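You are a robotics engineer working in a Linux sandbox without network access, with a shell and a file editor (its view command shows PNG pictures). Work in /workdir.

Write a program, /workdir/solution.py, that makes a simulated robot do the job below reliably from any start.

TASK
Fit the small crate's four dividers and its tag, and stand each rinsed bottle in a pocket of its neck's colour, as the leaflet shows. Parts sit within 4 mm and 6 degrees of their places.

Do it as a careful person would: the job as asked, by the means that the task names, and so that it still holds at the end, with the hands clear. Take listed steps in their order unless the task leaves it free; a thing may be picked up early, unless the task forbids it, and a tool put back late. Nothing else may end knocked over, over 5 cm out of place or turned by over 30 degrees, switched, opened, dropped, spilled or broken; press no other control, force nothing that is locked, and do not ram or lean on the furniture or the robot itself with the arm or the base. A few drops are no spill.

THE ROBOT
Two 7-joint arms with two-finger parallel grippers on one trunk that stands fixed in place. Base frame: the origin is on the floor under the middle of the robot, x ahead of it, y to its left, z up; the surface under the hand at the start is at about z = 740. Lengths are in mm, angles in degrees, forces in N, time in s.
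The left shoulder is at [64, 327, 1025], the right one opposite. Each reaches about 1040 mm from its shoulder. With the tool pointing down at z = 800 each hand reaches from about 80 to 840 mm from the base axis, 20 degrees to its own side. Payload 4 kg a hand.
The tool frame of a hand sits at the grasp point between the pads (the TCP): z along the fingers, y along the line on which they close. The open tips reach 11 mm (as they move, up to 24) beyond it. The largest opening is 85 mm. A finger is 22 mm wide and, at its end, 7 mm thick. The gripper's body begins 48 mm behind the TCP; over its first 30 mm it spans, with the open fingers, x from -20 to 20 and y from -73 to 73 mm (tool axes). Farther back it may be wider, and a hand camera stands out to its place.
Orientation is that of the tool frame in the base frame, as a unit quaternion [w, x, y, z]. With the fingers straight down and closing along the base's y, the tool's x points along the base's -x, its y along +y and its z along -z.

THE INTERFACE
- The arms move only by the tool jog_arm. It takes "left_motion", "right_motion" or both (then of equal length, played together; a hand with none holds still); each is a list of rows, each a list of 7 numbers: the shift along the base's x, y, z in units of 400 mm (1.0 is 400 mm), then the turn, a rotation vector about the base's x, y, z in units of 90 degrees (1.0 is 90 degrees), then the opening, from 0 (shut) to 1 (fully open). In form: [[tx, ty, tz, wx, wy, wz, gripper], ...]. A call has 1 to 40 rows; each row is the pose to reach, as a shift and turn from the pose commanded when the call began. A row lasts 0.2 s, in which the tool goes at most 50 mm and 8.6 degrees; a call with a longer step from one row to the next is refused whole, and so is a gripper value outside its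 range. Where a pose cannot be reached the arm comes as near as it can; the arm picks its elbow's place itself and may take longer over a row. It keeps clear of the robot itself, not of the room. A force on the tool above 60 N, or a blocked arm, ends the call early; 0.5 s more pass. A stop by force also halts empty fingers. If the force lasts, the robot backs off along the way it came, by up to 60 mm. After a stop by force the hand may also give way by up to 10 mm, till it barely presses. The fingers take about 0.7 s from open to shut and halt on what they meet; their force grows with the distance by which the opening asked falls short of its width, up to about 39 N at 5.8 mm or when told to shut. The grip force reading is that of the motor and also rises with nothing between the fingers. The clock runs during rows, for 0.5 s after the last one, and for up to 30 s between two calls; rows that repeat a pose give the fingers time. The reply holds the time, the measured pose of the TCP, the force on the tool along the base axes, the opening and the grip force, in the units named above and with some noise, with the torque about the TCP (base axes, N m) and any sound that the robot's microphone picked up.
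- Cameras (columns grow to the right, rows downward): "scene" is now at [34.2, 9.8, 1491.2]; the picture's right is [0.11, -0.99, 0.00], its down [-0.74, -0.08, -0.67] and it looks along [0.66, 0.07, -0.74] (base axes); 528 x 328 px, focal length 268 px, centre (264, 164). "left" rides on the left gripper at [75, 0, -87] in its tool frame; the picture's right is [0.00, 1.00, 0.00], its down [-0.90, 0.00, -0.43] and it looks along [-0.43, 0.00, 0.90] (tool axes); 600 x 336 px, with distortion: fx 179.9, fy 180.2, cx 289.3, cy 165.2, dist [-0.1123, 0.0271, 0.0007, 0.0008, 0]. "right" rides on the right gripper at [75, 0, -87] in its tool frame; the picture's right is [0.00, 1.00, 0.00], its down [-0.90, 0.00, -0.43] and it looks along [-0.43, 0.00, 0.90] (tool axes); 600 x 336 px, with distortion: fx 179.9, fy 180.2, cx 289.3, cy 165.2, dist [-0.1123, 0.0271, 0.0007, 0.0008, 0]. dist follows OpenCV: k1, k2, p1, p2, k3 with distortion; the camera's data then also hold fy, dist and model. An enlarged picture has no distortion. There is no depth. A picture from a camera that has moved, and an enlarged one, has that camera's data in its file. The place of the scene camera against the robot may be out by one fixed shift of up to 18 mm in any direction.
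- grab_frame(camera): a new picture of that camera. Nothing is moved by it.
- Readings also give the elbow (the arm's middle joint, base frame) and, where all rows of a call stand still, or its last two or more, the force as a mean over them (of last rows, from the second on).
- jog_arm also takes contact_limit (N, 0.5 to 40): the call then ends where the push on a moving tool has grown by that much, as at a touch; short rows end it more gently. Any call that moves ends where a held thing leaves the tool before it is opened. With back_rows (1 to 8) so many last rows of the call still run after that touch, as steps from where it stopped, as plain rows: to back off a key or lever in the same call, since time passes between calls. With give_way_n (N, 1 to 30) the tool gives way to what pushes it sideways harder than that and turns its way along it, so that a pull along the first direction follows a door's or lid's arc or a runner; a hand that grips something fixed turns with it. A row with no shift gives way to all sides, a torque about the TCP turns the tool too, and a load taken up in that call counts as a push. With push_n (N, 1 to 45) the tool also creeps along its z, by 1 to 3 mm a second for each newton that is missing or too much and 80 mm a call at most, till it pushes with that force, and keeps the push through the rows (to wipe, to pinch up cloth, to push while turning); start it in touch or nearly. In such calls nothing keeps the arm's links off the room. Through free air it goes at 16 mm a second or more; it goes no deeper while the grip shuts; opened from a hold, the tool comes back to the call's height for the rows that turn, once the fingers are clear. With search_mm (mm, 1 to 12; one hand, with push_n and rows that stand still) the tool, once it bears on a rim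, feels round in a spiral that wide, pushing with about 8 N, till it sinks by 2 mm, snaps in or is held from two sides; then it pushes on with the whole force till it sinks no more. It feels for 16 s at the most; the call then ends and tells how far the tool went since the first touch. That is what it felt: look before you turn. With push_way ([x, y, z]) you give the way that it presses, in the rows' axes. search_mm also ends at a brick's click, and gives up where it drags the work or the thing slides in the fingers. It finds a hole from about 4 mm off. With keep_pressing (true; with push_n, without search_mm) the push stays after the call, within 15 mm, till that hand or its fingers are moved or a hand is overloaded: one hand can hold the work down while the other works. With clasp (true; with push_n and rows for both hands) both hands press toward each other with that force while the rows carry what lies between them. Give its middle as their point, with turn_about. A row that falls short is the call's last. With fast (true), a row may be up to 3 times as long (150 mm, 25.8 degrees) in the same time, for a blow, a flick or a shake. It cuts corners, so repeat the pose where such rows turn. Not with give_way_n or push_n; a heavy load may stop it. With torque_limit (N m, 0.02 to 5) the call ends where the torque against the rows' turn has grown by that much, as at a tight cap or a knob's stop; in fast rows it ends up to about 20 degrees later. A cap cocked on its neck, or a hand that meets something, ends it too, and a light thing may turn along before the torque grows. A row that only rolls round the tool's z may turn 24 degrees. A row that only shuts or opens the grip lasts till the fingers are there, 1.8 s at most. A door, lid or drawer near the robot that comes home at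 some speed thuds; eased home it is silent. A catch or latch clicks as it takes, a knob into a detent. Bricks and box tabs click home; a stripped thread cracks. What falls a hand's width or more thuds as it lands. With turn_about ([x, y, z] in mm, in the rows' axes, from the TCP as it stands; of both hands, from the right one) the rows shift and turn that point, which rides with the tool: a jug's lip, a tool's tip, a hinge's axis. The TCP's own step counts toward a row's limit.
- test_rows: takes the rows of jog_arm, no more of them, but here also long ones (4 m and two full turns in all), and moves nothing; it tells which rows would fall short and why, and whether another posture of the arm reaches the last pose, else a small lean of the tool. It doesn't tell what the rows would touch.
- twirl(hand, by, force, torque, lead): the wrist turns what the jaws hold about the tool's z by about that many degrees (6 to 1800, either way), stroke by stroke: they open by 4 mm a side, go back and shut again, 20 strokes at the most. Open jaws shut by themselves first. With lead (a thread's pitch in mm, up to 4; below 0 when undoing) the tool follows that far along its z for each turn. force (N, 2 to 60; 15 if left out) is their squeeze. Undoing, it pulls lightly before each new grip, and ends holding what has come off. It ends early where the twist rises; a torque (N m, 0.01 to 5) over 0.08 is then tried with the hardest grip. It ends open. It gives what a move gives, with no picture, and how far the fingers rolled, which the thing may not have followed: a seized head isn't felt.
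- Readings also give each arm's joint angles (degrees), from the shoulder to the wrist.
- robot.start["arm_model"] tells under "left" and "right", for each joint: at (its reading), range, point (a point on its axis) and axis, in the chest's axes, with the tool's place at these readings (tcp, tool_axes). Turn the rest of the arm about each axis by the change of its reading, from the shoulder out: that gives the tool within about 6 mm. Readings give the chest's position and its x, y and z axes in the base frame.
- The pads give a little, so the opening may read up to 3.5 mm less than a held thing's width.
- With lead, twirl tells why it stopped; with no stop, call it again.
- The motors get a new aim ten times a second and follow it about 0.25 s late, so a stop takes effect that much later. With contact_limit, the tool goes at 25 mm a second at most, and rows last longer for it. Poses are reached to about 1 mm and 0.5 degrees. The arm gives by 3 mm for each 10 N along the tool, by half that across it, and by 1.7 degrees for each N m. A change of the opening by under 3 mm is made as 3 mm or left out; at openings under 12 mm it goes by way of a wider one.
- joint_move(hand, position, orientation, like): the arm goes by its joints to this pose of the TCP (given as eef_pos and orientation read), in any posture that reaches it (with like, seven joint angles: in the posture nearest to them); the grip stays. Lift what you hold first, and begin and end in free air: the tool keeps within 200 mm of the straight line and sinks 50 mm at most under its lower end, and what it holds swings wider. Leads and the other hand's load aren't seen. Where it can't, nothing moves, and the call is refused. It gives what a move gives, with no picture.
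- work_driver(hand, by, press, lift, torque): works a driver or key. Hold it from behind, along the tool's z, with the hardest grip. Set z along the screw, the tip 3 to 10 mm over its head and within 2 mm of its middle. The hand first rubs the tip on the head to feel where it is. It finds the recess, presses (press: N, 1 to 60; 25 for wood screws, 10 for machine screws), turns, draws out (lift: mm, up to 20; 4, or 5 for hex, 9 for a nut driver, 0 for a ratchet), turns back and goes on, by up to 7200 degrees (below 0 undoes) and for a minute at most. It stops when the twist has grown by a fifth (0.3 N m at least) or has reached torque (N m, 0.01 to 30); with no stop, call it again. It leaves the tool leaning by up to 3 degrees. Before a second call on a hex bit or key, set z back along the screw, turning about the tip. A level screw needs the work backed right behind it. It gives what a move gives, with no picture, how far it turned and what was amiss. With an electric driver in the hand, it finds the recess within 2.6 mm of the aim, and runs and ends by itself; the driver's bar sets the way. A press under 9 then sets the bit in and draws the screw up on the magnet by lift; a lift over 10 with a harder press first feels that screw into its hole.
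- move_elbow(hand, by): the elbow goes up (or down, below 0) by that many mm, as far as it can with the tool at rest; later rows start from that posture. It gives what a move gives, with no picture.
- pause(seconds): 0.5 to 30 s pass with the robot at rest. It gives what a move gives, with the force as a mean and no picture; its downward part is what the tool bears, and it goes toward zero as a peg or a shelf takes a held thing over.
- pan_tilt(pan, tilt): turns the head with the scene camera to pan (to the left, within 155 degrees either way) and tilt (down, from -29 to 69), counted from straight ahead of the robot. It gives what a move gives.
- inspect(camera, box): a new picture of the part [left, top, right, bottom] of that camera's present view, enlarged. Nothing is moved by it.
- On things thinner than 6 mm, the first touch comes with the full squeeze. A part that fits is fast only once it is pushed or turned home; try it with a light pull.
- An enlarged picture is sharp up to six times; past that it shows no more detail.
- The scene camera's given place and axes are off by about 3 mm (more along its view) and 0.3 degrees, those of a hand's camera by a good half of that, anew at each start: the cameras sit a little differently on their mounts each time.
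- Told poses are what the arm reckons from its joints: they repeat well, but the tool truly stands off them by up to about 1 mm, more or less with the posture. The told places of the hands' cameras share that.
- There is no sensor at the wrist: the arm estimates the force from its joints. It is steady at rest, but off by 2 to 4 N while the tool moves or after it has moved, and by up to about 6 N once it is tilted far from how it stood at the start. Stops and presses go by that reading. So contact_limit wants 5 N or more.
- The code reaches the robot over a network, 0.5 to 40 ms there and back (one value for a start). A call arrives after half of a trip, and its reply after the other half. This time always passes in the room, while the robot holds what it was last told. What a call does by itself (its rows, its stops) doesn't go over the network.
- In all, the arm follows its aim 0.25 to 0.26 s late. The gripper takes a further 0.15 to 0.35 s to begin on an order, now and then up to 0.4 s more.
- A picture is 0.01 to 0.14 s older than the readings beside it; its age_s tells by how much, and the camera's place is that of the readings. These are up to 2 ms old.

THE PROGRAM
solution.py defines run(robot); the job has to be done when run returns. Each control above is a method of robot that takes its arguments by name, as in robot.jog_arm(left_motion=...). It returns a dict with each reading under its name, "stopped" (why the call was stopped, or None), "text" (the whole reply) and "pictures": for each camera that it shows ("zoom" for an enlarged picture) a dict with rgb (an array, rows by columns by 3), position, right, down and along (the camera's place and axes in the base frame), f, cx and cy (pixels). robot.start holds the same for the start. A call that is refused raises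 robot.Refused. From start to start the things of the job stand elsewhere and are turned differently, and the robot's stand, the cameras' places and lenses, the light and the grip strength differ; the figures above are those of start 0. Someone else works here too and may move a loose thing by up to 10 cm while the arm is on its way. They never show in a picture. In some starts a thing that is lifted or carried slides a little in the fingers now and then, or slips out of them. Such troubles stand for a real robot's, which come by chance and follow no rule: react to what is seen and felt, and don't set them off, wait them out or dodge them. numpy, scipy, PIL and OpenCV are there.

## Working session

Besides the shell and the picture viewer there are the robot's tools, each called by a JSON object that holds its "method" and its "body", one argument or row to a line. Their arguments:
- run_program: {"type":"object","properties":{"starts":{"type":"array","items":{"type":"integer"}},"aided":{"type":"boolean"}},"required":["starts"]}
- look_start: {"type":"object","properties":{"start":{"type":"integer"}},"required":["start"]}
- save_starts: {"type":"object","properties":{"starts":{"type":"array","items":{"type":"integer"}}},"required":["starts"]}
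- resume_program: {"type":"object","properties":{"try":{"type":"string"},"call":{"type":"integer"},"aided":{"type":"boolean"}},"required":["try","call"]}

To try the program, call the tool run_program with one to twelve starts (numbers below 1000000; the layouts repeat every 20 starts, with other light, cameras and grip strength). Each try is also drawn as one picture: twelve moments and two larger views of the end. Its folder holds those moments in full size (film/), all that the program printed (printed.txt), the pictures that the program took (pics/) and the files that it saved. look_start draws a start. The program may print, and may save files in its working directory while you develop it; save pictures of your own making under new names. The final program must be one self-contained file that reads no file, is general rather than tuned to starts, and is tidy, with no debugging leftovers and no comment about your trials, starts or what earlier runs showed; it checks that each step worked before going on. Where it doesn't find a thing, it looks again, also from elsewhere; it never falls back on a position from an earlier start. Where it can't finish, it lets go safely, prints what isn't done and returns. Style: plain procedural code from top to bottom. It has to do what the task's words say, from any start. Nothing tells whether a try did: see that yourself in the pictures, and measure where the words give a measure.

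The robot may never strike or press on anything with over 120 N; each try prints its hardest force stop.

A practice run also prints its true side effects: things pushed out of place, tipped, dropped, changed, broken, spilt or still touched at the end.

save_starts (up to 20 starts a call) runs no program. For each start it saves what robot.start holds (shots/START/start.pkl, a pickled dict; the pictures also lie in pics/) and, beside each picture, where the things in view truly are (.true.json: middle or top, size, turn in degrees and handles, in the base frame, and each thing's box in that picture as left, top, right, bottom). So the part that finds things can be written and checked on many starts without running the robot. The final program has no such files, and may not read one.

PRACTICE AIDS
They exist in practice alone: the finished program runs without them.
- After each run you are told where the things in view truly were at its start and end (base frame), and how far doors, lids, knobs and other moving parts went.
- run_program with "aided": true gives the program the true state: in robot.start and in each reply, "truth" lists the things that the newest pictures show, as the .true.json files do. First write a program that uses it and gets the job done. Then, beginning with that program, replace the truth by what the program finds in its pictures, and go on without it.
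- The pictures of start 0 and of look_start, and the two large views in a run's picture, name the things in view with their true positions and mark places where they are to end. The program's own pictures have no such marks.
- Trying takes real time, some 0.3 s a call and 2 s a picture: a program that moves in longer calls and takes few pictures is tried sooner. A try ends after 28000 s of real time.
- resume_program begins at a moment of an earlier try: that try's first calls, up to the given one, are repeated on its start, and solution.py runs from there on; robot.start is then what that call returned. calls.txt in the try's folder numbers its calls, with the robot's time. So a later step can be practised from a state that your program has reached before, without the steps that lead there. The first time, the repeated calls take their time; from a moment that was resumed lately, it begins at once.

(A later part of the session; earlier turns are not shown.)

```bash
cd /workdir && ls -la . src runs | head -100 && wc -l src/*.py && cat src/a_base.py
```

```text
.:
total 164
drwxr-xr-x  9 agent agent  4096 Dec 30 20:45 .
drwxr-xr-x 22 root  root   4096 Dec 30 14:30 ..
drwxr-xr-x  2 agent agent  4096 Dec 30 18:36 __pycache__
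-rwxr-xr-x  1 agent agent   201 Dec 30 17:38 build.sh
-rw-r--r--  1 agent agent  1232 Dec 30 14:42 dv.py
-rw-r--r--  1 agent agent   436 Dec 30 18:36 ed.py
-rw-r--r--  1 agent agent  5766 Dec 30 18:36 fake.py
-rw-r--r--  1 agent agent  1500 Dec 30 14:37 kin0.py
-rw-r--r--  1 agent agent   828 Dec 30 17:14 lay.py
-rw-r--r--  1 agent agent  3309 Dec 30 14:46 lib0.py
-rw-r--r--  1 agent agent   571 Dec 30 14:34 mont.py
drwxr-xr-x  2 agent agent  4096 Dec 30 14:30 pics
-rw-r--r--  1 agent agent   593 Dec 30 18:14 pics.py
-rwxr-xr-x  1 agent agent   436 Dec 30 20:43 rs.sh
drwxr-xr-x 16 agent agent  4096 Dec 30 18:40 runs
drwxr-xr-x 22 agent agent  4096 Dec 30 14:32 shots
-rw-r--r--  1 agent agent 62109 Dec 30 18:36 solution.py
drwxr-xr-x  2 agent agent  4096 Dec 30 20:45 src
-rw-r--r--  1 agent agent  1136 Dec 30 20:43 st1.py
drwxr-xr-x  3 agent agent  4096 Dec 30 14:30 start0
-rw-r--r--  1 agent agent   671 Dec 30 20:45 t_cal.py
-rw-r--r--  1 agent agent  1828 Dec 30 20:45 tr.py
drwxr-xr-x  2 agent agent  4096 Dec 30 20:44 v

runs:
total 64
drwxr-xr-x 16 agent agent 4096 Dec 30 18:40 .
drwxr-xr-x  9 agent agent 4096 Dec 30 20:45 ..
drwxr-xr-x  3 agent agent 4096 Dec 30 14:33 002_start1
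drwxr-xr-x  4 agent agent 4096 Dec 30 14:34 003_start0
drwxr-xr-x  4 agent agent 4096 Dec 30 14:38 004_start7
drwxr-xr-x  4 agent agent 4096 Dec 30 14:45 005_start0
drwxr-xr-x  4 agent agent 4096 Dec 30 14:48 006_start7
drwxr-xr-x  4 agent agent 4096 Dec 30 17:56 007_start1
drwxr-xr-x  4 agent agent 4096 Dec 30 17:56 007_start7
drwxr-xr-x  4 agent agent 4096 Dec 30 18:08 008_start1
drwxr-xr-x  4 agent agent 4096 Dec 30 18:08 008_start7
drwxr-xr-x  4 agent agent 4096 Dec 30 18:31 009_start1
drwxr-xr-x  4 agent agent 4096 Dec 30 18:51 010_start20
drwxr-xr-x  4 agent agent 4096 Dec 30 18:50 010_start23
drwxr-xr-x  4 agent agent 4096 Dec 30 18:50 010_start33
drwxr-xr-x  4 agent agent 4096 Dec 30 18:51 010_start36

src:
total 100
drwxr-xr-x 2 agent agent  4096 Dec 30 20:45 .
drwxr-xr-x 9 agent agent  4096 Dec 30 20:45 ..
-rw-r--r-- 1 agent agent  9122 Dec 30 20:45 a_base.py
-rw-r--r-- 1 agent agent 12355 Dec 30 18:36 b_plan.py
-rw-r--r-- 1 agent agent  4788 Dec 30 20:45 c_see.py
-rw-r--r-- 1 agent agent  6617 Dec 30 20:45 d_1core.py
-rw-r--r-- 1 agent agent  2583 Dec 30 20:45 d_2things.py
-rw-r--r-- 1 agent agent 10513 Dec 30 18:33 dev.py
-rw-r--r-- 1 agent agent 27731 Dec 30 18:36 e_steps.py
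-rw-r--r-- 1 agent agent  1320 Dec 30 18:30 probe1.py
  227 src/a_base.py
  262 src/b_plan.py
  103 src/c_see.py
  116 src/d_1core.py
   46 src/d_2things.py
  270 src/dev.py
  565 src/e_steps.py
   26 src/probe1.py
 1615 total
"""Fit the crate's dividers, sort the bottles into it and put its tag in, in the leaflet's order.

Lengths are in mm and angles in degrees, in the robot's base frame. The crate's own frame has
its origin in the middle of the pockets and x toward the purple end.
"""
import itertools
import math

import cv2
import numpy as np
from scipy.optimize import least_squares
from scipy.sparse.csgraph import dijkstra
from scipy.spatial import Delaunay
from scipy.spatial.transform import Rotation

# ---------------------------------------------------------------------------- the things

TABLE = 740.0
COLOURS = ("green", "orange", "pink", "purple")
PITCH = 69.0                       # from pocket to pocket
RIM = TABLE + 120.0
FLOOR = TABLE + 6.0                # inside the crate
CRATE_HALF = np.array([153.0, 82.0])
HOLDER_X, HOLDER_TOP, HOLDER_FLOOR = 145.5, TABLE + 102.0, TABLE + 75.0
LONG, SHORT, DIVIDER_HEIGHT, THICK = 274.0, 136.0, 110.0, 3.0
TAG_WIDTH, TAG_HEIGHT = 50.0, 75.0
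RACK_FLOOR = TABLE + 8.0
RACK_HALF = np.array([150.0, 46.0])
TUB_HALF, TUB_RIM = np.array([185.0, 149.0]), TABLE + 70.0
BOTTLE_HEIGHT, BOTTLE_RADIUS, COLLAR_RADIUS = 228.0, 29.0, 18.0
COLLAR_GRIP, BODY_GRIP = 215.0, 100.0      # above the bottle's foot
WALL_MIDDLE, WALL_THICK = 75.5, 13.0       # of the crate's long walls, at the rim
CLUTTER_TOP = TABLE + 270.0        # nothing on the table is taller
PATCH_Y, PATCH_HALF = 75.15, (24.25, 5.15)  # of the coloured patches on the rim
HUES = {"red": (3, 11, 0.4, 2), "orange": (24, 10, 0.45, 2), "yellow": (45, 10, 0.45, 2), "green": (100, 32, 0.3, 2),
        "teal": (172, 18, 0.35, 2), "blue": (217, 18, 0.4, 2), "purple": (270, 28, 0.25, 2), "pink": (331, 17, 0.25, 2),
        "brown": (26, 11, 0.3, 0.75)}      # hue, its tolerance, least and most saturation

# ---------------------------------------------------------------------------- the robot

HANDS = ("left", "right")
UP = np.array([0.0, 0.0, 1.0])
FINGERS_DOWN = np.diag([1.0, -1.0, -1.0])  # the hand's camera is on the far side
HOME = np.array([0.0, -8.0, 0.0, 72.0, 0.0, 90.0, 0.0])
CAMERA = np.array([75.0, 0.0, -87.0])      # in the tool's frame
WRIST_BACK = 309.0                 # from the TCP to the wrist's middle
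WRIST_REACH = 715.0                # from the shoulder, with the elbow still a little bent
FULL_OPENING = 85.0
TIP = 24.0                         # from the TCP to the ends of the shut fingers
UNFIT = 1000.0                     # the cost from which a route is not taken

# ---------------------------------------------------------------------------- how things are handled

PLATE_GRIP, TAG_GRIP = DIVIDER_HEIGHT - 8.0, TAG_HEIGHT - 3.0      # the TCP above their lower edge
BODY_SHORT = 4.0                   # the TCP stays this far short of a lying bottle's axis
PLATE_OPENING, TAG_OPENING, COLLAR_OPENING, BODY_OPENING = 24.0, 62.0, 56.0, 68.0
PLATE_CARRY, BOTTLE_CARRY = RIM + PLATE_GRIP + 18.0, RIM + COLLAR_GRIP + 20.0    # heights of the TCP
TAG_CARRY, HAND_OVER = RIM + TAG_GRIP + 8.0, TABLE + 210.0
PLATE_TILTS, BOTTLE_TILTS, TAG_TILTS = (0, 12, -12, 25, -25), (0, 14, 27, 40), (10, 17, 25)
SWIVELS = np.array([0.0, -25.0, 25.0, -50.0, 50.0, -80.0, 80.0])
CENTRED = 2.2                      # a bottle this near to its pocket's middle is left there
NUDGES = [(0, 0, 0), (1.5, 0, 0), (-1.5, 0, 0), (0, 1.5, 0), (0, -1.5, 0), (3, 0, 0), (-3, 0, 0)]

S = {}    # the robot, its latest readings and its models
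W = {}    # what has been seen of the table


class Setback(Exception):
    """A step did not work; it may be tried again after a new look."""


# ---------------------------------------------------------------------------- geometry

def unit(v):
    return np.asarray(v, float) / np.linalg.norm(v, axis=-1, keepdims=True)


def turn_by(vector):
    """The rotation matrix of a rotation vector in degrees."""
    return Rotation.from_rotvec(vector, degrees=True).as_matrix()


def turn_between(a, b):
    """The rotation vector, in degrees, that takes the frames a to the frames b."""
    return Rotation.from_matrix(b @ np.swapaxes(a, -1, -2)).as_rotvec(degrees=True)


def yawed(angle):
    c, s = math.cos(math.radians(angle)), math.sin(math.radians(angle))
    return np.array([[c, -s, 0.0], [s, c, 0.0], [0.0, 0.0, 1.0]])


def heading(v):
    return math.degrees(math.atan2(v[1], v[0]))


def wrapped(angle):
    return (angle + 180.0) % 360.0 - 180.0


def frame(z, x):
    """The frame with this z axis whose x axis is nearest to x."""
    z = unit(z)
    x = unit(x - z * np.dot(x, z))
    return np.stack([x, np.cross(z, x), z], axis=1)


def pointing(yaw, tilt=0.0):
    """The tool with its camera toward yaw and its fingers leaning that way by tilt."""
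    return yawed(yaw) @ turn_by([0.0, -tilt, 0.0]) @ FINGERS_DOWN


def at_height(p, z):
    return np.array([p[0], p[1], z])


def placed(place, points):
    """Points of a thing's own frame in the base frame; place is its x, y and yaw."""
    return np.asarray(points, float) @ yawed(place[2]).T + [place[0], place[1], 0.0]


def box_distance(points, place, half, top):
    """How far the points are from a box that stands on the table; below 0 inside it."""
    local = (points - [place[0], place[1], 0.0]) @ yawed(place[2])
    d = np.stack([abs(local[..., 0]) - half[0], abs(local[..., 1]) - half[1], local[..., 2] - top], -1)
    return np.linalg.norm(np.maximum(d, 0.0), axis=-1) + np.minimum(d.max(-1), 0.0)


def segment_distance(points, a, b):
    along = np.clip(((points - a) * (b - a)).sum(-1) / (((b - a) ** 2).sum(-1) + 1e-9), 0.0, 1.0)
    return np.linalg.norm(points - a - along[..., None] * (b - a), axis=-1)


def pocket(crate, colour, side):
    """The middle of a pocket's floor."""
    return placed(crate, [(COLOURS.index(colour) - 1.5) * PITCH, side * PITCH / 2, FLOOR])


# ---------------------------------------------------------------------------- readings and moves

def call(control, **arguments):
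    reply = getattr(S["robot"], control)(**arguments)
    if "left_eef_pos" in reply:
        S["now"] = reply
    return reply


def pose(hand):
    """The TCP and the tool's frame, as last commanded."""
    return S["aim"][hand]


def note_aim(hand, goal=None):
    """Keep the pose that was asked for if the hand is there, else the one that it reads."""
    w, x, y, z = S["now"][hand + "_orientation"]
    p, R = np.array(S["now"][hand + "_eef_pos"], float), Rotation.from_quat([x, y, z, w]).as_matrix()
    there = goal and np.linalg.norm(p - goal[0]) < 1.3 and np.linalg.norm(turn_between(R, goal[1])) < 0.5
    S["aim"][hand] = goal if there else (p, R)


def joints(hand):
    return np.array(S["now"][hand + "_joint angles"], float)


def opening(hand):
    return S["now"][hand + "_opening"]


def other(hand):
    return "right" if hand == "left" else "left"


def send(hand, path, **options):
    """Run poses as rows of one call and return why it stopped, if it did."""
    p0, R0 = pose(hand)
    grip = S["grip"][hand] / FULL_OPENING
    rows = [[float(v) for v in (*(p - p0) / 400.0, *turn_between(R0, R) / 90.0, grip)] for p, R in path]
    stopped = call("jog_arm", **{hand + "_motion": rows}, **options)["stopped"]
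    note_aim(hand, None if stopped else path[-1])
    return stopped


def eased(a, b, step):
    """The poses of a straight move from a to b that starts and ends gently."""
    turn = turn_between(a[1], b[1])
    count = math.ceil(max(np.linalg.norm(b[0] - a[0]) / step, np.linalg.norm(turn) / (step / 5.6), 1e-6)) + 2
    speed = np.minimum(np.minimum(np.arange(1, count + 1), np.arange(count, 0, -1)), 3)
    return [(a[0] + f * (b[0] - a[0]), turn_by(f * turn) @ a[1]) for f in np.cumsum(speed) / speed.sum()]


def move(hand, *poses, step=45.0):
    """Go through the poses in straight lines, in free air."""
    for goal in poses:
        if np.allclose(pose(hand)[0], goal[0], atol=0.05) and np.allclose(pose(hand)[1], goal[1], atol=1e-3):
            continue
        path = eased(pose(hand), goal, step)
        for first in range(0, len(path), 22):
            stopped = send(hand, path[first:first + 22])
            if stopped:
                raise Setback(stopped)
        if np.linalg.norm(pose(hand)[0] - goal[0]) > 12.0:
            raise Setback(f"the {hand} hand fell short")


def feel(hand, goal, limit=7.0, first=0.0, last=0.0):
    """Creep to a pose, most gently over the first and the last stretch; True if something was touched."""
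    p, R = pose(hand)
    length, runs = max(np.linalg.norm(goal[0] - p), 0.1), [0.0]
    while runs[-1] < length:
        quick = min(20.0, length - last - runs[-1]) if runs[-1] >= first else 0.0
        runs.append(min(length, runs[-1] + max(2.5, quick)))
    turn = turn_between(R, goal[1])
    path = [(p + f * (goal[0] - p), turn_by(f * turn) @ R) for f in np.array(runs[1:]) / length]
    return any(send(hand, path[k:k + 40], contact_limit=limit) for k in range(0, len(path), 40))


def set_grip(hand, width):
    if abs(width - S["grip"][hand]) > 1.0:
        S["grip"][hand] = width
        send(hand, [pose(hand)] * 2)


def shifted(hand, by):
    p, R = pose(hand)
    return p + by, R
```

```bash
cd /workdir && cat src/c_see.py src/d_1core.py src/d_2things.py
```

```text
# ---------------------------------------------------------------------------- pictures

def project(view, points):
    """The pixels at which a picture shows points."""
    d = np.asarray(points, float) - view["position"]
    depth = np.maximum(d @ view["along"], 1.0)
    x, y = d @ view["right"] / depth, d @ view["down"] / depth
    if view.get("dist") is not None:
        k1, k2, p1, p2, _ = view["dist"]
        r2 = x * x + y * y
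        k = 1.0 + k1 * r2 + k2 * r2 * r2
        x, y = x * k + 2 * p1 * x * y + p2 * (r2 + 2 * x * x), y * k + p1 * (r2 + 2 * y * y) + 2 * p2 * x * y
    return np.stack([view["cx"] + view["f"] * x, view["cy"] + view.get("fy", view["f"]) * y], -1)


def trued(view, errors):
    """A picture with its camera shifted and turned along its own axes."""
    axes = np.array([view["right"], view["down"], view["along"]])
    right, down, along = turn_by(errors[3:]) @ axes
    return dict(view, position=view["position"] + errors[:3] @ axes, right=right, down=down, along=along)


def developed(camera, raw):
    """A picture with the camera's place corrected and its colour cast taken out."""
    rgb = np.asarray(raw["rgb"], np.float32)[..., :3] / 255.0
    if camera not in S["gains"]:
        pixels = cv2.blur(rgb, (5, 5)).reshape(-1, 3)
        light = pixels.max(1)
        grey = pixels[(pixels.min(1) > 0.68 * light) & (light > 0.2) & (light < 0.95)]
        S["gains"][camera] = np.median(grey.mean(1, keepdims=True) / grey, axis=0) if len(grey) else np.float32(1.0)
    view = {key: np.array(raw[key], float) for key in ("position", "right", "down", "along")}
    view.update({key: raw[key] for key in ("f", "fy", "cx", "cy", "dist") if raw.get(key) is not None})
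    return trued(dict(view, rgb=rgb * S["gains"][camera], maps={}, camera=camera), S["errors"][camera])


def picture(camera):
    return developed(camera, call("grab_frame", camera=camera)["pictures"][camera])


def enlarged_box(camera, box):
    return developed(camera, call("inspect", camera=camera, box=[float(v) for v in box])["pictures"]["zoom"])


def enlarged(whole, points, most=4.0):
    """A picture of the part of the whole view that holds the points."""
    size = np.array(whole["rgb"].shape[1::-1], float)
    pixels = np.clip(project(whole, points).reshape(-1, 2), 0.0, size)
    low, high = pixels.min(0), pixels.max(0)
    half = size / 2 * np.clip(((high - low) / size).max(), 1.0 / most, 0.9)
    middle = np.clip((low + high) / 2, half, size - half)
    return enlarged_box(whole["camera"], [*(middle - half), *(middle + half)])


def stitched(whole, parts):
    """The scene camera's picture at three times the size, filled in with enlarged parts."""
    view = dict(whole, f=3.0 * whole["f"], cx=3.0 * whole["cx"], cy=3.0 * whole["cy"], maps={},
                rgb=cv2.resize(whole["rgb"], None, fx=3, fy=3, interpolation=cv2.INTER_LINEAR))
    for part in parts:
        k = view["f"] / part["f"]
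        onto = np.array([[k, 0.0, view["cx"] - 0.5 - k * (part["cx"] - 0.5)], [0.0, k, view["cy"] - 0.5 - k * (part["cy"] - 0.5)]])
        size = view["rgb"].shape[1::-1]
        covered = cv2.warpAffine(np.ones(part["rgb"].shape[:2], np.float32), onto, size) > 0.4
        view["rgb"][covered] = cv2.warpAffine(part["rgb"], onto, size, borderMode=cv2.BORDER_REPLICATE)[covered]
    return view


def around(point, radius):
    return point + radius * np.vstack([np.eye(3), -np.eye(3)])


def set_crate(place):
    W["crate"] = np.array(place, float)
    W["boxes"]["crate"] = W["crate"], CRATE_HALF, RIM
    for bottle in W["bottles"]:
        if "side" in bottle:
            bottle["foot"] = pocket(place, bottle["colour"], bottle["side"])


def set_tub(place):
    """Note the tub, and the room behind it in which the leaflet leans back."""
    W["boxes"]["tub"] = place, TUB_HALF, TUB_RIM
    W["boxes"]["leaflet's foot"] = (place[0] + 320.0, place[1] + 62.0, 0.0), (120.0, 256.0), TABLE + 130.0
    W["boxes"]["leaflet"] = (place[0] + 350.0, place[1] + 62.0, 0.0), (100.0, 256.0), TABLE + 265.0
    W["far_bound"] = max(W["far_bound"], place[0] + 400.0)


def note_ground():
    """Remember where things have stood: the table reaches at least that far."""
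    for name in ("crate", "rack", "tub"):
        place, half, _ = W["boxes"][name]
        W["ground"] += [placed(place, [x * half[0], y * half[1], 0.0])[:2] for x in (-0.8, 0.8) for y in (-0.7, 0.7)]
    W["ground"] += [bottle["foot"][:2] for bottle in W["bottles"]]
    W["left_bound"] = max([W["left_bound"]] + [bottle["foot"][1] + 39.0 for bottle in W["bottles"]])


def begin_seeing():
    W.update(bottles=[], boxes={}, ground=[], crowded=[], fitted=set(), left_bound=450.0, far_bound=900.0, stale=True)


def divider_is_in(length, offset):
    return (length, offset) in W["fitted"]


# ---------------------------------------------------------------------------- finding things in pictures

def share(rgb, colour):
    """How surely pixels have a colour, from 0 to 1."""
    hue, saturation, value = np.moveaxis(cv2.cvtColor(rgb, cv2.COLOR_RGB2HSV), -1, 0)
    middle, width, least, most = HUES[colour]
    return (np.clip((width - abs(wrapped(hue - middle))) / 4.0 + 0.5, 0.0, 1.0) * np.clip((value - 0.06) / 0.04, 0.0, 1.0)
            * np.clip(np.minimum(saturation - least, most - saturation) / 0.1 + 0.5, 0.0, 1.0))


def pixels_at(image, pixels):
    """An image's values at pixels of any array shape; 0 outside it."""
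    flat = np.clip(pixels.reshape(-1, 2) - 0.5, -9.0, 9999.0).astype(np.float32)
    padded = np.resize(flat, (-(-len(flat) // 512), 512, 2))
    values = cv2.remap(image, padded, None, cv2.INTER_LINEAR)
    return values.reshape(-1, *image.shape[2:])[:len(flat)].reshape(pixels.shape[:-1] + image.shape[2:])


def colour_map(view, colour):
    if colour not in view["maps"]:
        view["maps"][colour] = share(cv2.GaussianBlur(view["rgb"], (0, 0), 0.7), colour)
    return view["maps"][colour]


def shows(view, colour, points):
    """How surely the picture shows a colour at points of the room."""
    return pixels_at(colour_map(view, colour), project(view, points))


def search(view, marks, middle, reach, step, yaws):
    """The place (x, y, yaw) at which a thing's marks match best, and how well, up to 1.

    Marks are a colour, a weight and points in the thing's frame; under 0 the colour must be absent.
    """
    size = 2 * round(reach / step) + 1
    rim = math.ceil(max(np.hypot(p[0], p[1]) for _, _, points in marks for p in points) / step) + 1
    x, y = (np.mgrid[:size + 2 * rim, :size + 2 * rim] - size // 2 - rim) * step + np.reshape(middle[:2], (2, 1, 1))
    layers = {(colour, z): shows(view, colour, np.stack([x, y, np.full(x.shape, z)], -1))
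              for colour, z in {(colour, p[2]) for colour, _, points in marks for p in points}}
    best = np.array([*middle[:2], yaws[0]]), -np.inf
    for yaw in yaws:
        total = np.zeros((size, size), np.float32)
        for colour, weight, points in marks:
            for p, (i, j, _) in zip(points, np.rint(placed((0.0, 0.0, yaw), points) / step).astype(int) + rim):
                total += weight * layers[colour, p[2]][i:i + size, j:j + size]
        total = cv2.GaussianBlur(total, (3, 3), 0.6)
        i, j = np.unravel_index(total.argmax(), total.shape)
        if total[i, j] > best[1]:
            best = np.array([x[i + rim, 0], y[0, j + rim], yaw]), total[i, j]
    return best[0], best[1] / sum(weight * len(points) for _, weight, points in marks if weight > 0)


def find_edges(view, points, along, outward, inside, beyond, reach):
    """Seek each edge of an outline within reach of where it is expected.

    The edges run along one direction and have a colour inside them; beyond may name the
    colour outside. Returned are their normals in the picture, how far along these they lie,
    the pixels to a mm, and which of them were found.
    """
    pixels = project(view, points)
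    tangent = unit(project(view, points + 0.5 * along) - pixels + 1e-9)
    normal = tangent[:, ::-1] * [1.0, -1.0]
    normal *= np.sign(((project(view, points + 0.5 * outward) - pixels) * normal).sum(1) + 1e-9)[:, None]
    scale = view["f"] / np.maximum((points - view["position"]) @ view["along"], 30.0)
    count, gap = math.ceil(2.0 * (reach * scale.max() + 1.0)), 5
    offsets = 0.5 * np.arange(-count - gap, count + gap + 1)
    rgb = np.mean([pixels_at(view["rgb"], (pixels + k * tangent)[:, None] + offsets[:, None] * normal[:, None])
                   for k in (-1.0, 0.0, 1.0)], axis=0)
    rgb = cv2.GaussianBlur(rgb, (7, 1), 1.2)
    inner, outer = rgb[:, :-2 * gap], rgb[:, 2 * gap:]
    likely = np.zeros(inner.shape[:2])
    for colour, next_to in set(zip(inside, beyond)):
        rows = (inside == colour) & (beyond == next_to)
        if colour == "light":
            likely[rows] = np.clip(4.0 * (inner[rows].min(-1) / (outer[rows].min(-1) + 0.02) - 1.05), 0.0, 1.0)
        else:
            apart = share(outer[rows], next_to) if next_to else 1.0 - share(outer[rows], colour)
            likely[rows] = share(inner[rows], colour) * apart
    change = np.maximum(((rgb[:, gap - 1:-gap - 1] - rgb[:, gap + 1:1 - gap]) * unit(inner - outer + 1e-6)).sum(-1), 0.0)
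    offsets, rows = offsets[gap:-gap], np.arange(len(points))
    peak = np.pad((change[:, 1:-1] >= change[:, :-2]) & (change[:, 1:-1] >= change[:, 2:]), ((0, 0), (1, 1)))
    near = np.maximum(0.0, 1.0 - 0.7 * (offsets / (reach * scale[:, None] + 1.0)) ** 2)
    k = np.clip((peak * likely * near * np.sqrt(change)).argmax(1), 1, len(offsets) - 2)
    before, at, after = (change[rows, k + i] for i in (-1, 0, 1))
    offset = offsets[k] + 0.25 * np.clip((after - before) / (2.0 * at - before - after + 1e-9), -2.0, 2.0)
    spot = pixels + offset[:, None] * normal
    framed = ((spot > 4.0) & (spot < np.array(view["rgb"].shape[1::-1]) - 4.0)).all(1)
    return normal, (spot * normal).sum(1), scale, framed & peak[rows, k] & (likely[rows, k] > 0.3) & (at > 0.008)


def fit(views, outline, start, spread, reaches):
    """Adjust a thing's measures until its outline lies on the edges in the pictures.

    outline(view, measures) gives the first arguments of find_edges; spread tells how well the
    measures are known beforehand. Returned are the measures, their uncertainty and the share
    of the edges that agree with them.
    """
    x, spread = np.array(start, float), np.array(spread, float)
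    for reach in reaches:
        normal, wanted, scale, found = map(np.concatenate, zip(*[find_edges(*outline(view, x), reach) for view in views]))
        noise = np.hypot(0.35 / scale, 0.2)

        def misses(x):
            pixels = np.concatenate([project(*outline(view, x)[:2]) for view in views])
            return ((pixels * normal).sum(1) - wanted) / scale

        slopes = np.stack([(misses(x + step) - misses(x - step)) / 0.1 for step in 0.05 * np.eye(len(x))], 1)
        miss = misses(x)
        for tolerance in np.geomspace(reach, reach / 4.0, 6):
            weights = found / noise ** 2 / (1.0 + miss ** 2 / (tolerance ** 2 + 4.0 * noise ** 2)) ** 2 / 4.0
            square = slopes.T * weights @ slopes + np.diag(spread ** -2.0)
            step = np.linalg.solve(square, (start - x) / spread ** 2 - slopes.T * weights @ miss)
            x, miss = x + step, miss + slopes @ step
    return x, np.sqrt(np.diag(np.linalg.inv(square))), np.mean(found & (abs(miss) < 3.0 * noise))


# ---------------------------------------------------------------------------- the crate in pictures

def crate_marks(view, place):
    """The coloured patches on the rim, the red between them, and what lies past them as seen from the camera."""
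    across = (view["position"] - at_height(place, 0.0)) @ yawed(place[2])[:, 1]
    walls = [(y, y + 11.0 * np.sign(y - across)) for y in (PATCH_Y, -PATCH_Y)]
    marks = [("red", 1.0, [(k * PITCH, y, RIM) for k in range(-2, 3) for y, _ in walls]),
             ("red", -0.4, [(k * PITCH, past, RIM) for k in range(-2, 3) for y, past in walls if abs(past) > abs(y)])]
    for k, colour in enumerate(COLOURS):
        run = (k - 1.5) * PITCH + np.array([-19.0, 0.0, 19.0])
        marks += [(colour, 1.0, [(x, y, RIM) for x in run for y, _ in walls]),
                  (colour, -0.7, [(x, past, RIM) for x in run for _, past in walls])]
    return [mark for mark in marks if mark[2]]


def patch_edges():
    """Points on the edges of the rim's patches, the way out of the patch, and the colours on both sides."""
    edges = []
    for (k, colour), wall, side in itertools.product(enumerate(COLOURS), (1, -1), (1, -1)):
        x, y = (k - 1.5) * PITCH, wall * PATCH_Y
        edges += [((x + t, y + side * PATCH_HALF[1], RIM), (0, side, 0), colour, "") for t in np.linspace(-19, 19, 5)]
        edges += [((x + side * PATCH_HALF[0], y + t, RIM), (side, 0, 0), colour, "red") for t in (-2.2, 0.0, 2.2)]
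    return [np.array(column) for column in zip(*edges)]


def crate_outline(view, x):
    """The measures are the crate's x, y, yaw and height error, and perhaps the camera's six errors."""
    points, outward, inside, beyond = S["patch edges"]
    outward = outward @ yawed(x[2]).T
    view = trued(view, x[4:]) if len(x) > 4 else view
    return view, placed(x, points) + x[3] * UP, np.cross(UP, outward), outward, inside, beyond


def rough_crate(view, near, reach, turn):
    place = search(view, crate_marks(view, near), near, reach, 4.0, near[2] + np.arange(-turn, turn + 1, 3.0))[0]
    return search(view, crate_marks(view, place), place, 30.0, 2.0, place[2] + np.arange(-4.0, 5.0))[0]


def find_crate(views, near, reach=0.0, turn=0.0):
    """The crate's place, sought within reach and turn of another, or None."""
    start = rough_crate(views[0], near, reach, turn) if reach else near
    x, doubt, agreeing = fit(views[-1:], crate_outline, [*start, 0.0], [4.0, 4.0, 2.0, 0.7], (4.0, 2.0, 1.5))
    S["last"] = x, doubt, agreeing
    return x[:3] if agreeing > 0.2 and max(doubt[:2]) < 0.6 and doubt[2] < 0.4 else None
```

```bash
cd /workdir && cat src/dev.py && cat tr.py pics.py t_cal.py build.sh ed.py rs.sh
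```

```text
# ======== development hooks (aided runs only) ========
import pickle, time, os
D = {"truth": [], "log": [], "n": 0, "pics": True, "known": {}}
_call = call
np.set_printoptions(precision=1, suppress=True, linewidth=220)


def call(control, **a):
    r = _call(control, **a)
    D["n"] += 1
    if "truth" in r and r.get("pictures"):
        D["truth"] = r["truth"]
    if control in ("jog_arm", "joint_move"):
        h = a.get("hand") or ("left" if "left_motion" in a else "right")
        print(f"  #{D['n']} t={r['time']} {control[:3]} {h[0]} p={r[h+'_eef_pos']} F={r[h+'_contact_force']} M={r[h+'_moment']} o={r[h+'_opening']} q={np.round(r[h+'_joint angles']).astype(int).tolist()}",
              "lim" if "contact_limit" in a else "", (r["stopped"] or "")[:90])
        extra = [l for l in r["text"].split("\n") if "sound" in l or "short" in l or "heard" in l]
        if extra: print("     TEXT", extra)
    return r


def log(kind, views, **more):
    if not D["pics"]:
        return
    D["log"].append(dict(kind=kind, n=D["n"], views=[{k: v for k, v in view.items() if k != "rgb"} for view in views],
                         calls=list(D["shots"][-len(views):]), truth=D["truth"], now={k: v for k, v in S["now"].items() if k not in ("pictures", "text", "arm_model", "truth")},
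                         world=pickle.loads(pickle.dumps(W)), **pickle.loads(pickle.dumps(more))))
    pickle.dump(D["log"], open("looks.pkl", "wb"))


D["shots"] = []
_picture, _enlarged = picture, enlarged


def picture(camera):
    v = _picture(camera); D["shots"].append((D["n"], camera)); return v


def enlarged(camera, whole, points, most=4.0):
    keep = D["truth"]
    v = _enlarged(camera, whole, points, most); D["shots"].append((D["n"], "zoom"))
    D["truth"] = merged(keep, D["truth"])
    return v


def merged(a, b):
    out = {}
    for t in list(a) + list(b):
        out[(t["name"], tuple(np.round(np.array(t["centre"]) / 8)))] = t
    res = []
    for t in out.values():
        if not any(u["name"] == t["name"] and np.linalg.norm(np.array(u["centre"]) - t["centre"]) < 12 for u in res):
            res.append(t)
    return res


def named(name):
    found = [t for t in D["truth"] if t["name"] == name]
    if name in ("small tub", "divider rack"):
        found = found or [t for t in S["robot"].start.get("truth", []) if t["name"] == name]
    return found


def true_crate(t):
    c = np.array(t["centre"], float) - 4.5 * yawed(t["yaw"])[:, 0]
    return np.array([c[0], c[1], t["yaw"]])


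def true_bottle(t, tubyaw=None):
    colour = t["name"].split("-")[0]
    c = np.array(t["centre"], float)
    if t["tilt"] < 30:
        axis = UP
    else:
        base = tubyaw + 90
        axis = yawed(base if colour in ("pink", "purple") else base + 180)[:, 0]
    return {"colour": colour, "foot": c - 114.0 * axis, "axis": axis}


def survey():
    for hand in HANDS:
        go_home(hand)
    views, truth = [], []
    call("pan_tilt", pan=2.0, tilt=50.0)
    call("pause", seconds=0.5)
    whole = picture("scene"); views.append(whole); truth = merged(truth, D["truth"])
    h, w = whole["rgb"].shape[:2]
    for row, col in itertools.product(range(3), range(3)):
        views.append(call("inspect", camera="scene", box=[col * w / 3, row * h / 3, (col + 1) * w / 3, (row + 1) * h / 3])["pictures"]["zoom"])
        D["shots"].append((D["n"], "zoom"))
    D["truth"] = truth
    c = true_crate(named("small crate")[0])
    rk = named("divider rack")
    if rk:
        rack = np.array([*rk[0]["centre"][:2], rk[0]["yaw"]], float)
    else:
        t = named("long divider")[0]
        rack = np.array([*(np.array(t["centre"]) - 34 * yawed(t["yaw"] + 90)[:, 0])[:2], t["yaw"]], float)
        rack = W["boxes"].get("rack", (rack,))[0]
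    tb = named("small tub")[0]
    tub = np.array([*tb["centre"][:2], tb["yaw"]], float)
    for hand in HANDS:
        whole = picture(hand); views.append(whole); truth = merged(truth, D["truth"])
        side = 1 if hand == "left" else -1
        views.append(enlarged(hand, whole, [(x, 330 * side + y, 900) for x in (350, 850) for y in (-300, 300)]))
    D["truth"] = truth
    log("survey", views)
    W["bottles"] = []
    set_crate(c)
    W["boxes"]["rack"] = rack, RACK_HALF, RACK_FLOOR + DIVIDER_HEIGHT
    set_tub(tub)
    W["plates"] = []
    W["fitted"] = set()
    for t in named("long divider") + named("short divider"):
        length = LONG if t["name"][0] == "l" else SHORT
        if box_distance(np.array(t["centre"], float), c, CRATE_HALF, RIM) < 0:
            W["fitted"].add((length, PITCH * round(((np.array(t["centre"]) - at_height(c, 0)) @ yawed(c[2]))[0] / PITCH)))
        elif t["tilt"] < 8:
            W["plates"].append({"length": length, "place": np.array([*t["centre"][:2], t["yaw"]], float)})
    if not W["plates"]:
        W["boxes"]["rack"] = rack, RACK_HALF, TABLE + 26.0
    t = named("crate tag")
    W["tag"] = np.array([*t[0]["centre"][:2], t[0]["yaw"]], float) if t else None
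    for t in truth:
        if t["name"].endswith("bottle"):
            b = true_bottle(t, tub[2])
            for side in (1, -1):
                if np.linalg.norm(b["foot"] - pocket(c, b["colour"], side)) < 20:
                    b["side"] = side
            W["bottles"].append(b)
    note_ground()
    W["stale"] = False
    print("SURVEY", W["crate"], len(W["plates"]), len(W["bottles"]), W["left_bound"], "reach", reach_left_over(W["crate"][None]))


def rest():
    call("pause", seconds=0.5)


def with_scene(views):
    keep = D["truth"]
    views.append(picture("scene")); D["truth"] = merged(keep, D["truth"])
    return views


def crate_pictures(hand):
    rest()
    whole = picture(hand); views = [whole]
    views.append(enlarged(hand, whole, placed(W["crate"], [(x, y, RIM) for x in (-150, 150) for y in (-90, 90)])))
    log("calib", views, hand=hand)
    return views


def true_hand_camera(hand, looks):
    set_crate(true_crate(named("small crate")[0]))


def see_bottle_in_crate(hand, bottle):
    see_bottle(hand, bottle, "placed")
    print("MISS", np.linalg.norm((bottle["foot"] - min((pocket(W["crate"], bottle["colour"], s) for s in (1, -1)), key=lambda p: np.linalg.norm(p - bottle["foot"])))[:2]).round(1))


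def see_crate(hand):
    rest()
    whole = picture(hand); views = [whole]
    views.append(enlarged(hand, whole, placed(W["crate"], [(x, y, RIM) for x in (-150, 150) for y in (-90, 90)])))
    if S["load"][hand]:
        with_scene(views)
    log("crate", views, hand=hand, load=(S["load"][hand] or {}).get("what"))
    c = true_crate(named("small crate")[0])
    print("CRATE", c, "change", c - W["crate"], [(t["name"], t["centre"], t.get("yaw"), t.get("tilt")) for t in D["truth"]
          if np.linalg.norm(np.array(t["centre"])[:2] - pose(hand)[0][:2]) < 25 and t["name"] != "marble"])
    moved = np.linalg.norm((c - W["crate"])[:2])
    c[2] = W["crate"][2] + wrapped(c[2] - W["crate"][2])
    set_crate(c)
    if moved > 40 and S["load"][hand] is None:
        raise Setback("the crate has been moved")


def see_plate(hand, plate):
    rest()
    whole = picture(hand); views = [whole]
    top = RACK_FLOOR + DIVIDER_HEIGHT
    for end in (1, -1):
        views.append(enlarged(hand, whole, placed(plate["place"], [(end * x, y, top) for x in (0, plate["length"] / 2 + 15) for y in (-20, 20)])))
    log("plate", with_scene(views), hand=hand, plate=plate)
    t = min(named("long divider" if plate["length"] == LONG else "short divider"), key=lambda t: np.linalg.norm(t["centre"][:2] - plate["place"][:2]))
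    new = np.array([*t["centre"][:2], t["yaw"]], float)
    print("PLATE", new, "change", new - plate["place"], t["tilt"])
    if np.linalg.norm((new - plate["place"])[:2]) > 20:
        raise Setback("the divider has been moved")
    plate["place"] = new


def see_divider_in(hand, length, offset):
    g = groove(length, offset)
    t = min(named("long divider" if length == LONG else "short divider"), key=lambda t: np.linalg.norm(t["centre"][:2] - g[:2]))
    print("IN", t["centre"], t["yaw"], t["tilt"], "groove", g)
    ok = np.linalg.norm(t["centre"] - at_height(g, 801)) < 4
    if ok:
        W["fitted"].add((length, offset))
    if not W["plates"]:
        W["boxes"]["rack"] = W["boxes"]["rack"][0], RACK_HALF, TABLE + 26.0
    return ok


def see_bottle(hand, bottle, kind="bottle"):
    rest()
    whole = picture(hand); views = [whole]
    heights = (30, 228) if not is_upright(bottle) else (189, 228)
    views.append(enlarged(hand, whole, np.vstack([around(bottle["foot"] + h * bottle["axis"], 40) for h in heights])))
    if kind == "placed":
        views.append(enlarged(hand, whole, placed(W["crate"], [(x, y, RIM) for x in (-150, 150) for y in (-90, 90)])))
        foot = bottle["foot"]; side = bottle.pop("side", None)
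        set_crate(true_crate(named("small crate")[0]))
        if side: bottle["side"] = side
    elif bottle["foot"][2] < 800:
        with_scene(views)
    log(kind, views, hand=hand, bottle=bottle)
    middle = bottle["foot"] + 114 * bottle["axis"]
    ts = named(bottle["colour"] + "-necked bottle")
    if not ts:
        raise Setback("the bottle is not to be seen")
    t = min(ts, key=lambda t: np.linalg.norm(t["centre"] - middle))
    change = t["centre"] - middle
    print("BOTTLE", bottle["colour"], t["centre"], t["yaw"], t["tilt"], "change", change)
    if np.linalg.norm(change) > 25 or (t["tilt"] < 30) != is_upright(bottle):
        raise Setback("the bottle has been moved")
    bottle["foot"] = bottle["foot"] + change


def see_tag(hand):
    rest()
    whole = picture(hand); views = [whole]
    views.append(enlarged(hand, whole, around(at_height(W["tag"], 800), 50)))
    log("tag", with_scene(views), hand=hand)
    t = named("crate tag")[0]
    new = np.array([*t["centre"][:2], t["yaw"]], float)
    print("TAG", new, "change", new - W["tag"], t["tilt"])
    if np.linalg.norm((new - W["tag"])[:2]) > 20:
        raise Setback("the tag has been moved")
    W["tag"] = new


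_attempt = attempt


def attempt(what, step, *a):
    print("=====", what, "t", S["now"]["time"], "cpu", round(time.process_time()))
    return _attempt(what, step, *a)


_choose = choose


def choose(hand, routes, costs, width, spare=None):
    b = _choose(hand, routes, costs, width, spare)
    print("CHOOSE", hand, len(routes), "->", b[0], "cost", round(float(b[2]), 1), "prior", None if b[0] is None else round(float(costs[b[0]]), 1), b[1])
    return b


_run = run


def run(robot):
    _run(robot)
    if D["pics"]:
        survey()
"""truth helpers for offline work"""
import glob, numpy as np, cv2, pickle, importlib.util
from pics import *
np.set_printoptions(precision=2,suppress=True,linewidth=200)
def loadsol(parts=None):
    import types
    m=types.ModuleType('m')
    src=''.join(open(f).read() for f in ['src/a_base.py','src/b_plan.py','src/c_see.py']+sorted(glob.glob('src/d_*.py'))+['src/e_steps.py'])
    open('v/_m.py','w').write(src); exec(compile(src,'v/_m.py','exec'),m.__dict__); return m
def named(l,n): return [t for t in l['truth'] if t['name']==n]
def tcrate(l):
    t=named(l,'small crate')[0]; a=np.radians(t['yaw'])
    return np.array([t['centre'][0]-4.5*np.cos(a),t['centre'][1]-4.5*np.sin(a),t['yaw']])
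def runs(*pre): return sorted(d for p in pre for d in glob.glob(f'runs/{p}*') if os.path.exists(d+'/looks.pkl'))
def reset(m,r):
    m.S.update(gains={},errors={c:np.zeros(6) for c in ('scene','left','right')}); m.S['patch edges']=m.patch_edges()
    l=looks(r,'survey')[0]
    for v,c in zip(views(l),l['calls']):
        if c[1]!='zoom': m.developed(c[1],v)
def dev(m,l):
    out=[]; cam=None
    for v,c in zip(views(l),l['calls']):
        if c[1]!='zoom': cam=c[1]
        out.append(m.developed(cam,v))
    return out
def draw(m,v,P,col=(255,255,255),im=None,sc=1):
    if im is None: im=cv2.resize((np.clip(v['rgb'][...,::-1],0,1)*255).astype(np.uint8),None,fx=sc,fy=sc,interpolation=cv2.INTER_CUBIC)
    for u in m.project(v,P).reshape(-1,2): cv2.circle(im,tuple(np.clip(np.rint((u*sc-.5)*16),-1e6,1e6).astype(int).tolist()),16,col,-1,cv2.LINE_AA,4)
    return im
def tile(ims,ncol):
    H=max(i.shape[0] for i in ims); W=max(i.shape[1] for i in ims)
    M=np.zeros((-(-len(ims)//ncol)*H,ncol*W,3),np.uint8)
    for k,im in enumerate(ims): M[k//ncol*H:k//ncol*H+im.shape[0],k%ncol*W:k%ncol*W+im.shape[1]]=im
    return M
import pickle,glob,os,cv2,numpy as np
def looks(run,kind=None):
    L=pickle.load(open(run+'/looks.pkl','rb'))
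    files=sorted(glob.glob(run+'/pics/*.png'),key=lambda f:int(os.path.basename(f).split('_')[0]))[3:]
    k=0
    for i,l in enumerate(L):
        l['files']=files[k:k+len(l['views'])]; k+=len(l['views']); l['run']=run; l['i']=i
        assert all(f.endswith(c[1]+'.png') for f,c in zip(l['files'],l['calls'])),(run,i)
    return [l for l in L if kind in (None,l['kind'])]
def views(l):
    return [dict(v,rgb=cv2.imread(f)[...,::-1].copy()) for v,f in zip(l['views'],l['files'])]
from tr import *
import time,sys
m=loadsol()
for r in runs(*sys.argv[1:]):
    reset(m,r); L=looks(r); print(r,m.S['gains'])
    for hand in m.HANDS:
        ls=[l for l in L if l['kind']=='calib' and l['hand']==hand]; V=[dev(m,l) for l in ls]; t=tcrate(ls[0]); t0=time.time()
        P=[]
        for v in V:
            p=m.find_crate(v,t+[20,-15,2],40,6); P.append(m.S['last'][0]); print('  ',hand,m.S['last'][0]-[*t,0],m.S['last'][1],round(m.S['last'][2],2))
        x,d,a=m.fit([v[1] for v in V],m.crate_outline,[*np.mean(P,0)[:3],0]+[0]*6,[5,5,3,.7,2,2,2,.3,.3,.3],(5,3,2,1.5,1.5))
        print('  CAL',x[:4]-[*t,0],x[4:],d[4:],round(a,2),round(time.time()-t0,1))
#!/bin/sh
# build.sh [dev file] -> solution.py
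cd /workdir; cat src/a_base.py src/b_plan.py src/c_see.py $(ls src/d_*.py 2>/dev/null) src/e_steps.py $1 > solution.py; python3 -m py_compile solution.py
def sub(path, old, new, count=1):
    s=open(path).read(); assert s.count(old)>=1,(path,old); assert count!=1 or s.count(old)==1,(path,old,s.count(old)); open(path,'w').write(s.replace(old,new))
def between(path, start, end, new):
    s=open(path).read(); i=s.index(start); j=s.index(end,i) if end else len(s); open(path,'w').write(s[:i]+new+s[j:])
A,B,C,E,D='src/a_base.py','src/b_plan.py','src/c_see.py','src/e_steps.py','src/dev.py'
#!/bin/sh
for d in runs/$1*; do echo "$d: $(grep MISS $d/printed.txt | cut -d' ' -f2 | tr '\n' ' ')"; grep -h -E "^Setback|^While|^Not done|TEXT|Traceback" $d/printed.txt | cut -c1-200 | head -${2:-12}
python3 - $d <<'PY'
import sys,re,numpy as np
for l in open(sys.argv[1]+'/printed.txt'):
    m=re.search(r'change \[([^\]]*)\]',l)
    if m and np.abs(np.array(m.group(1).split(),float)).max()>7: print('    ',l[:120].strip())
PY
done
```

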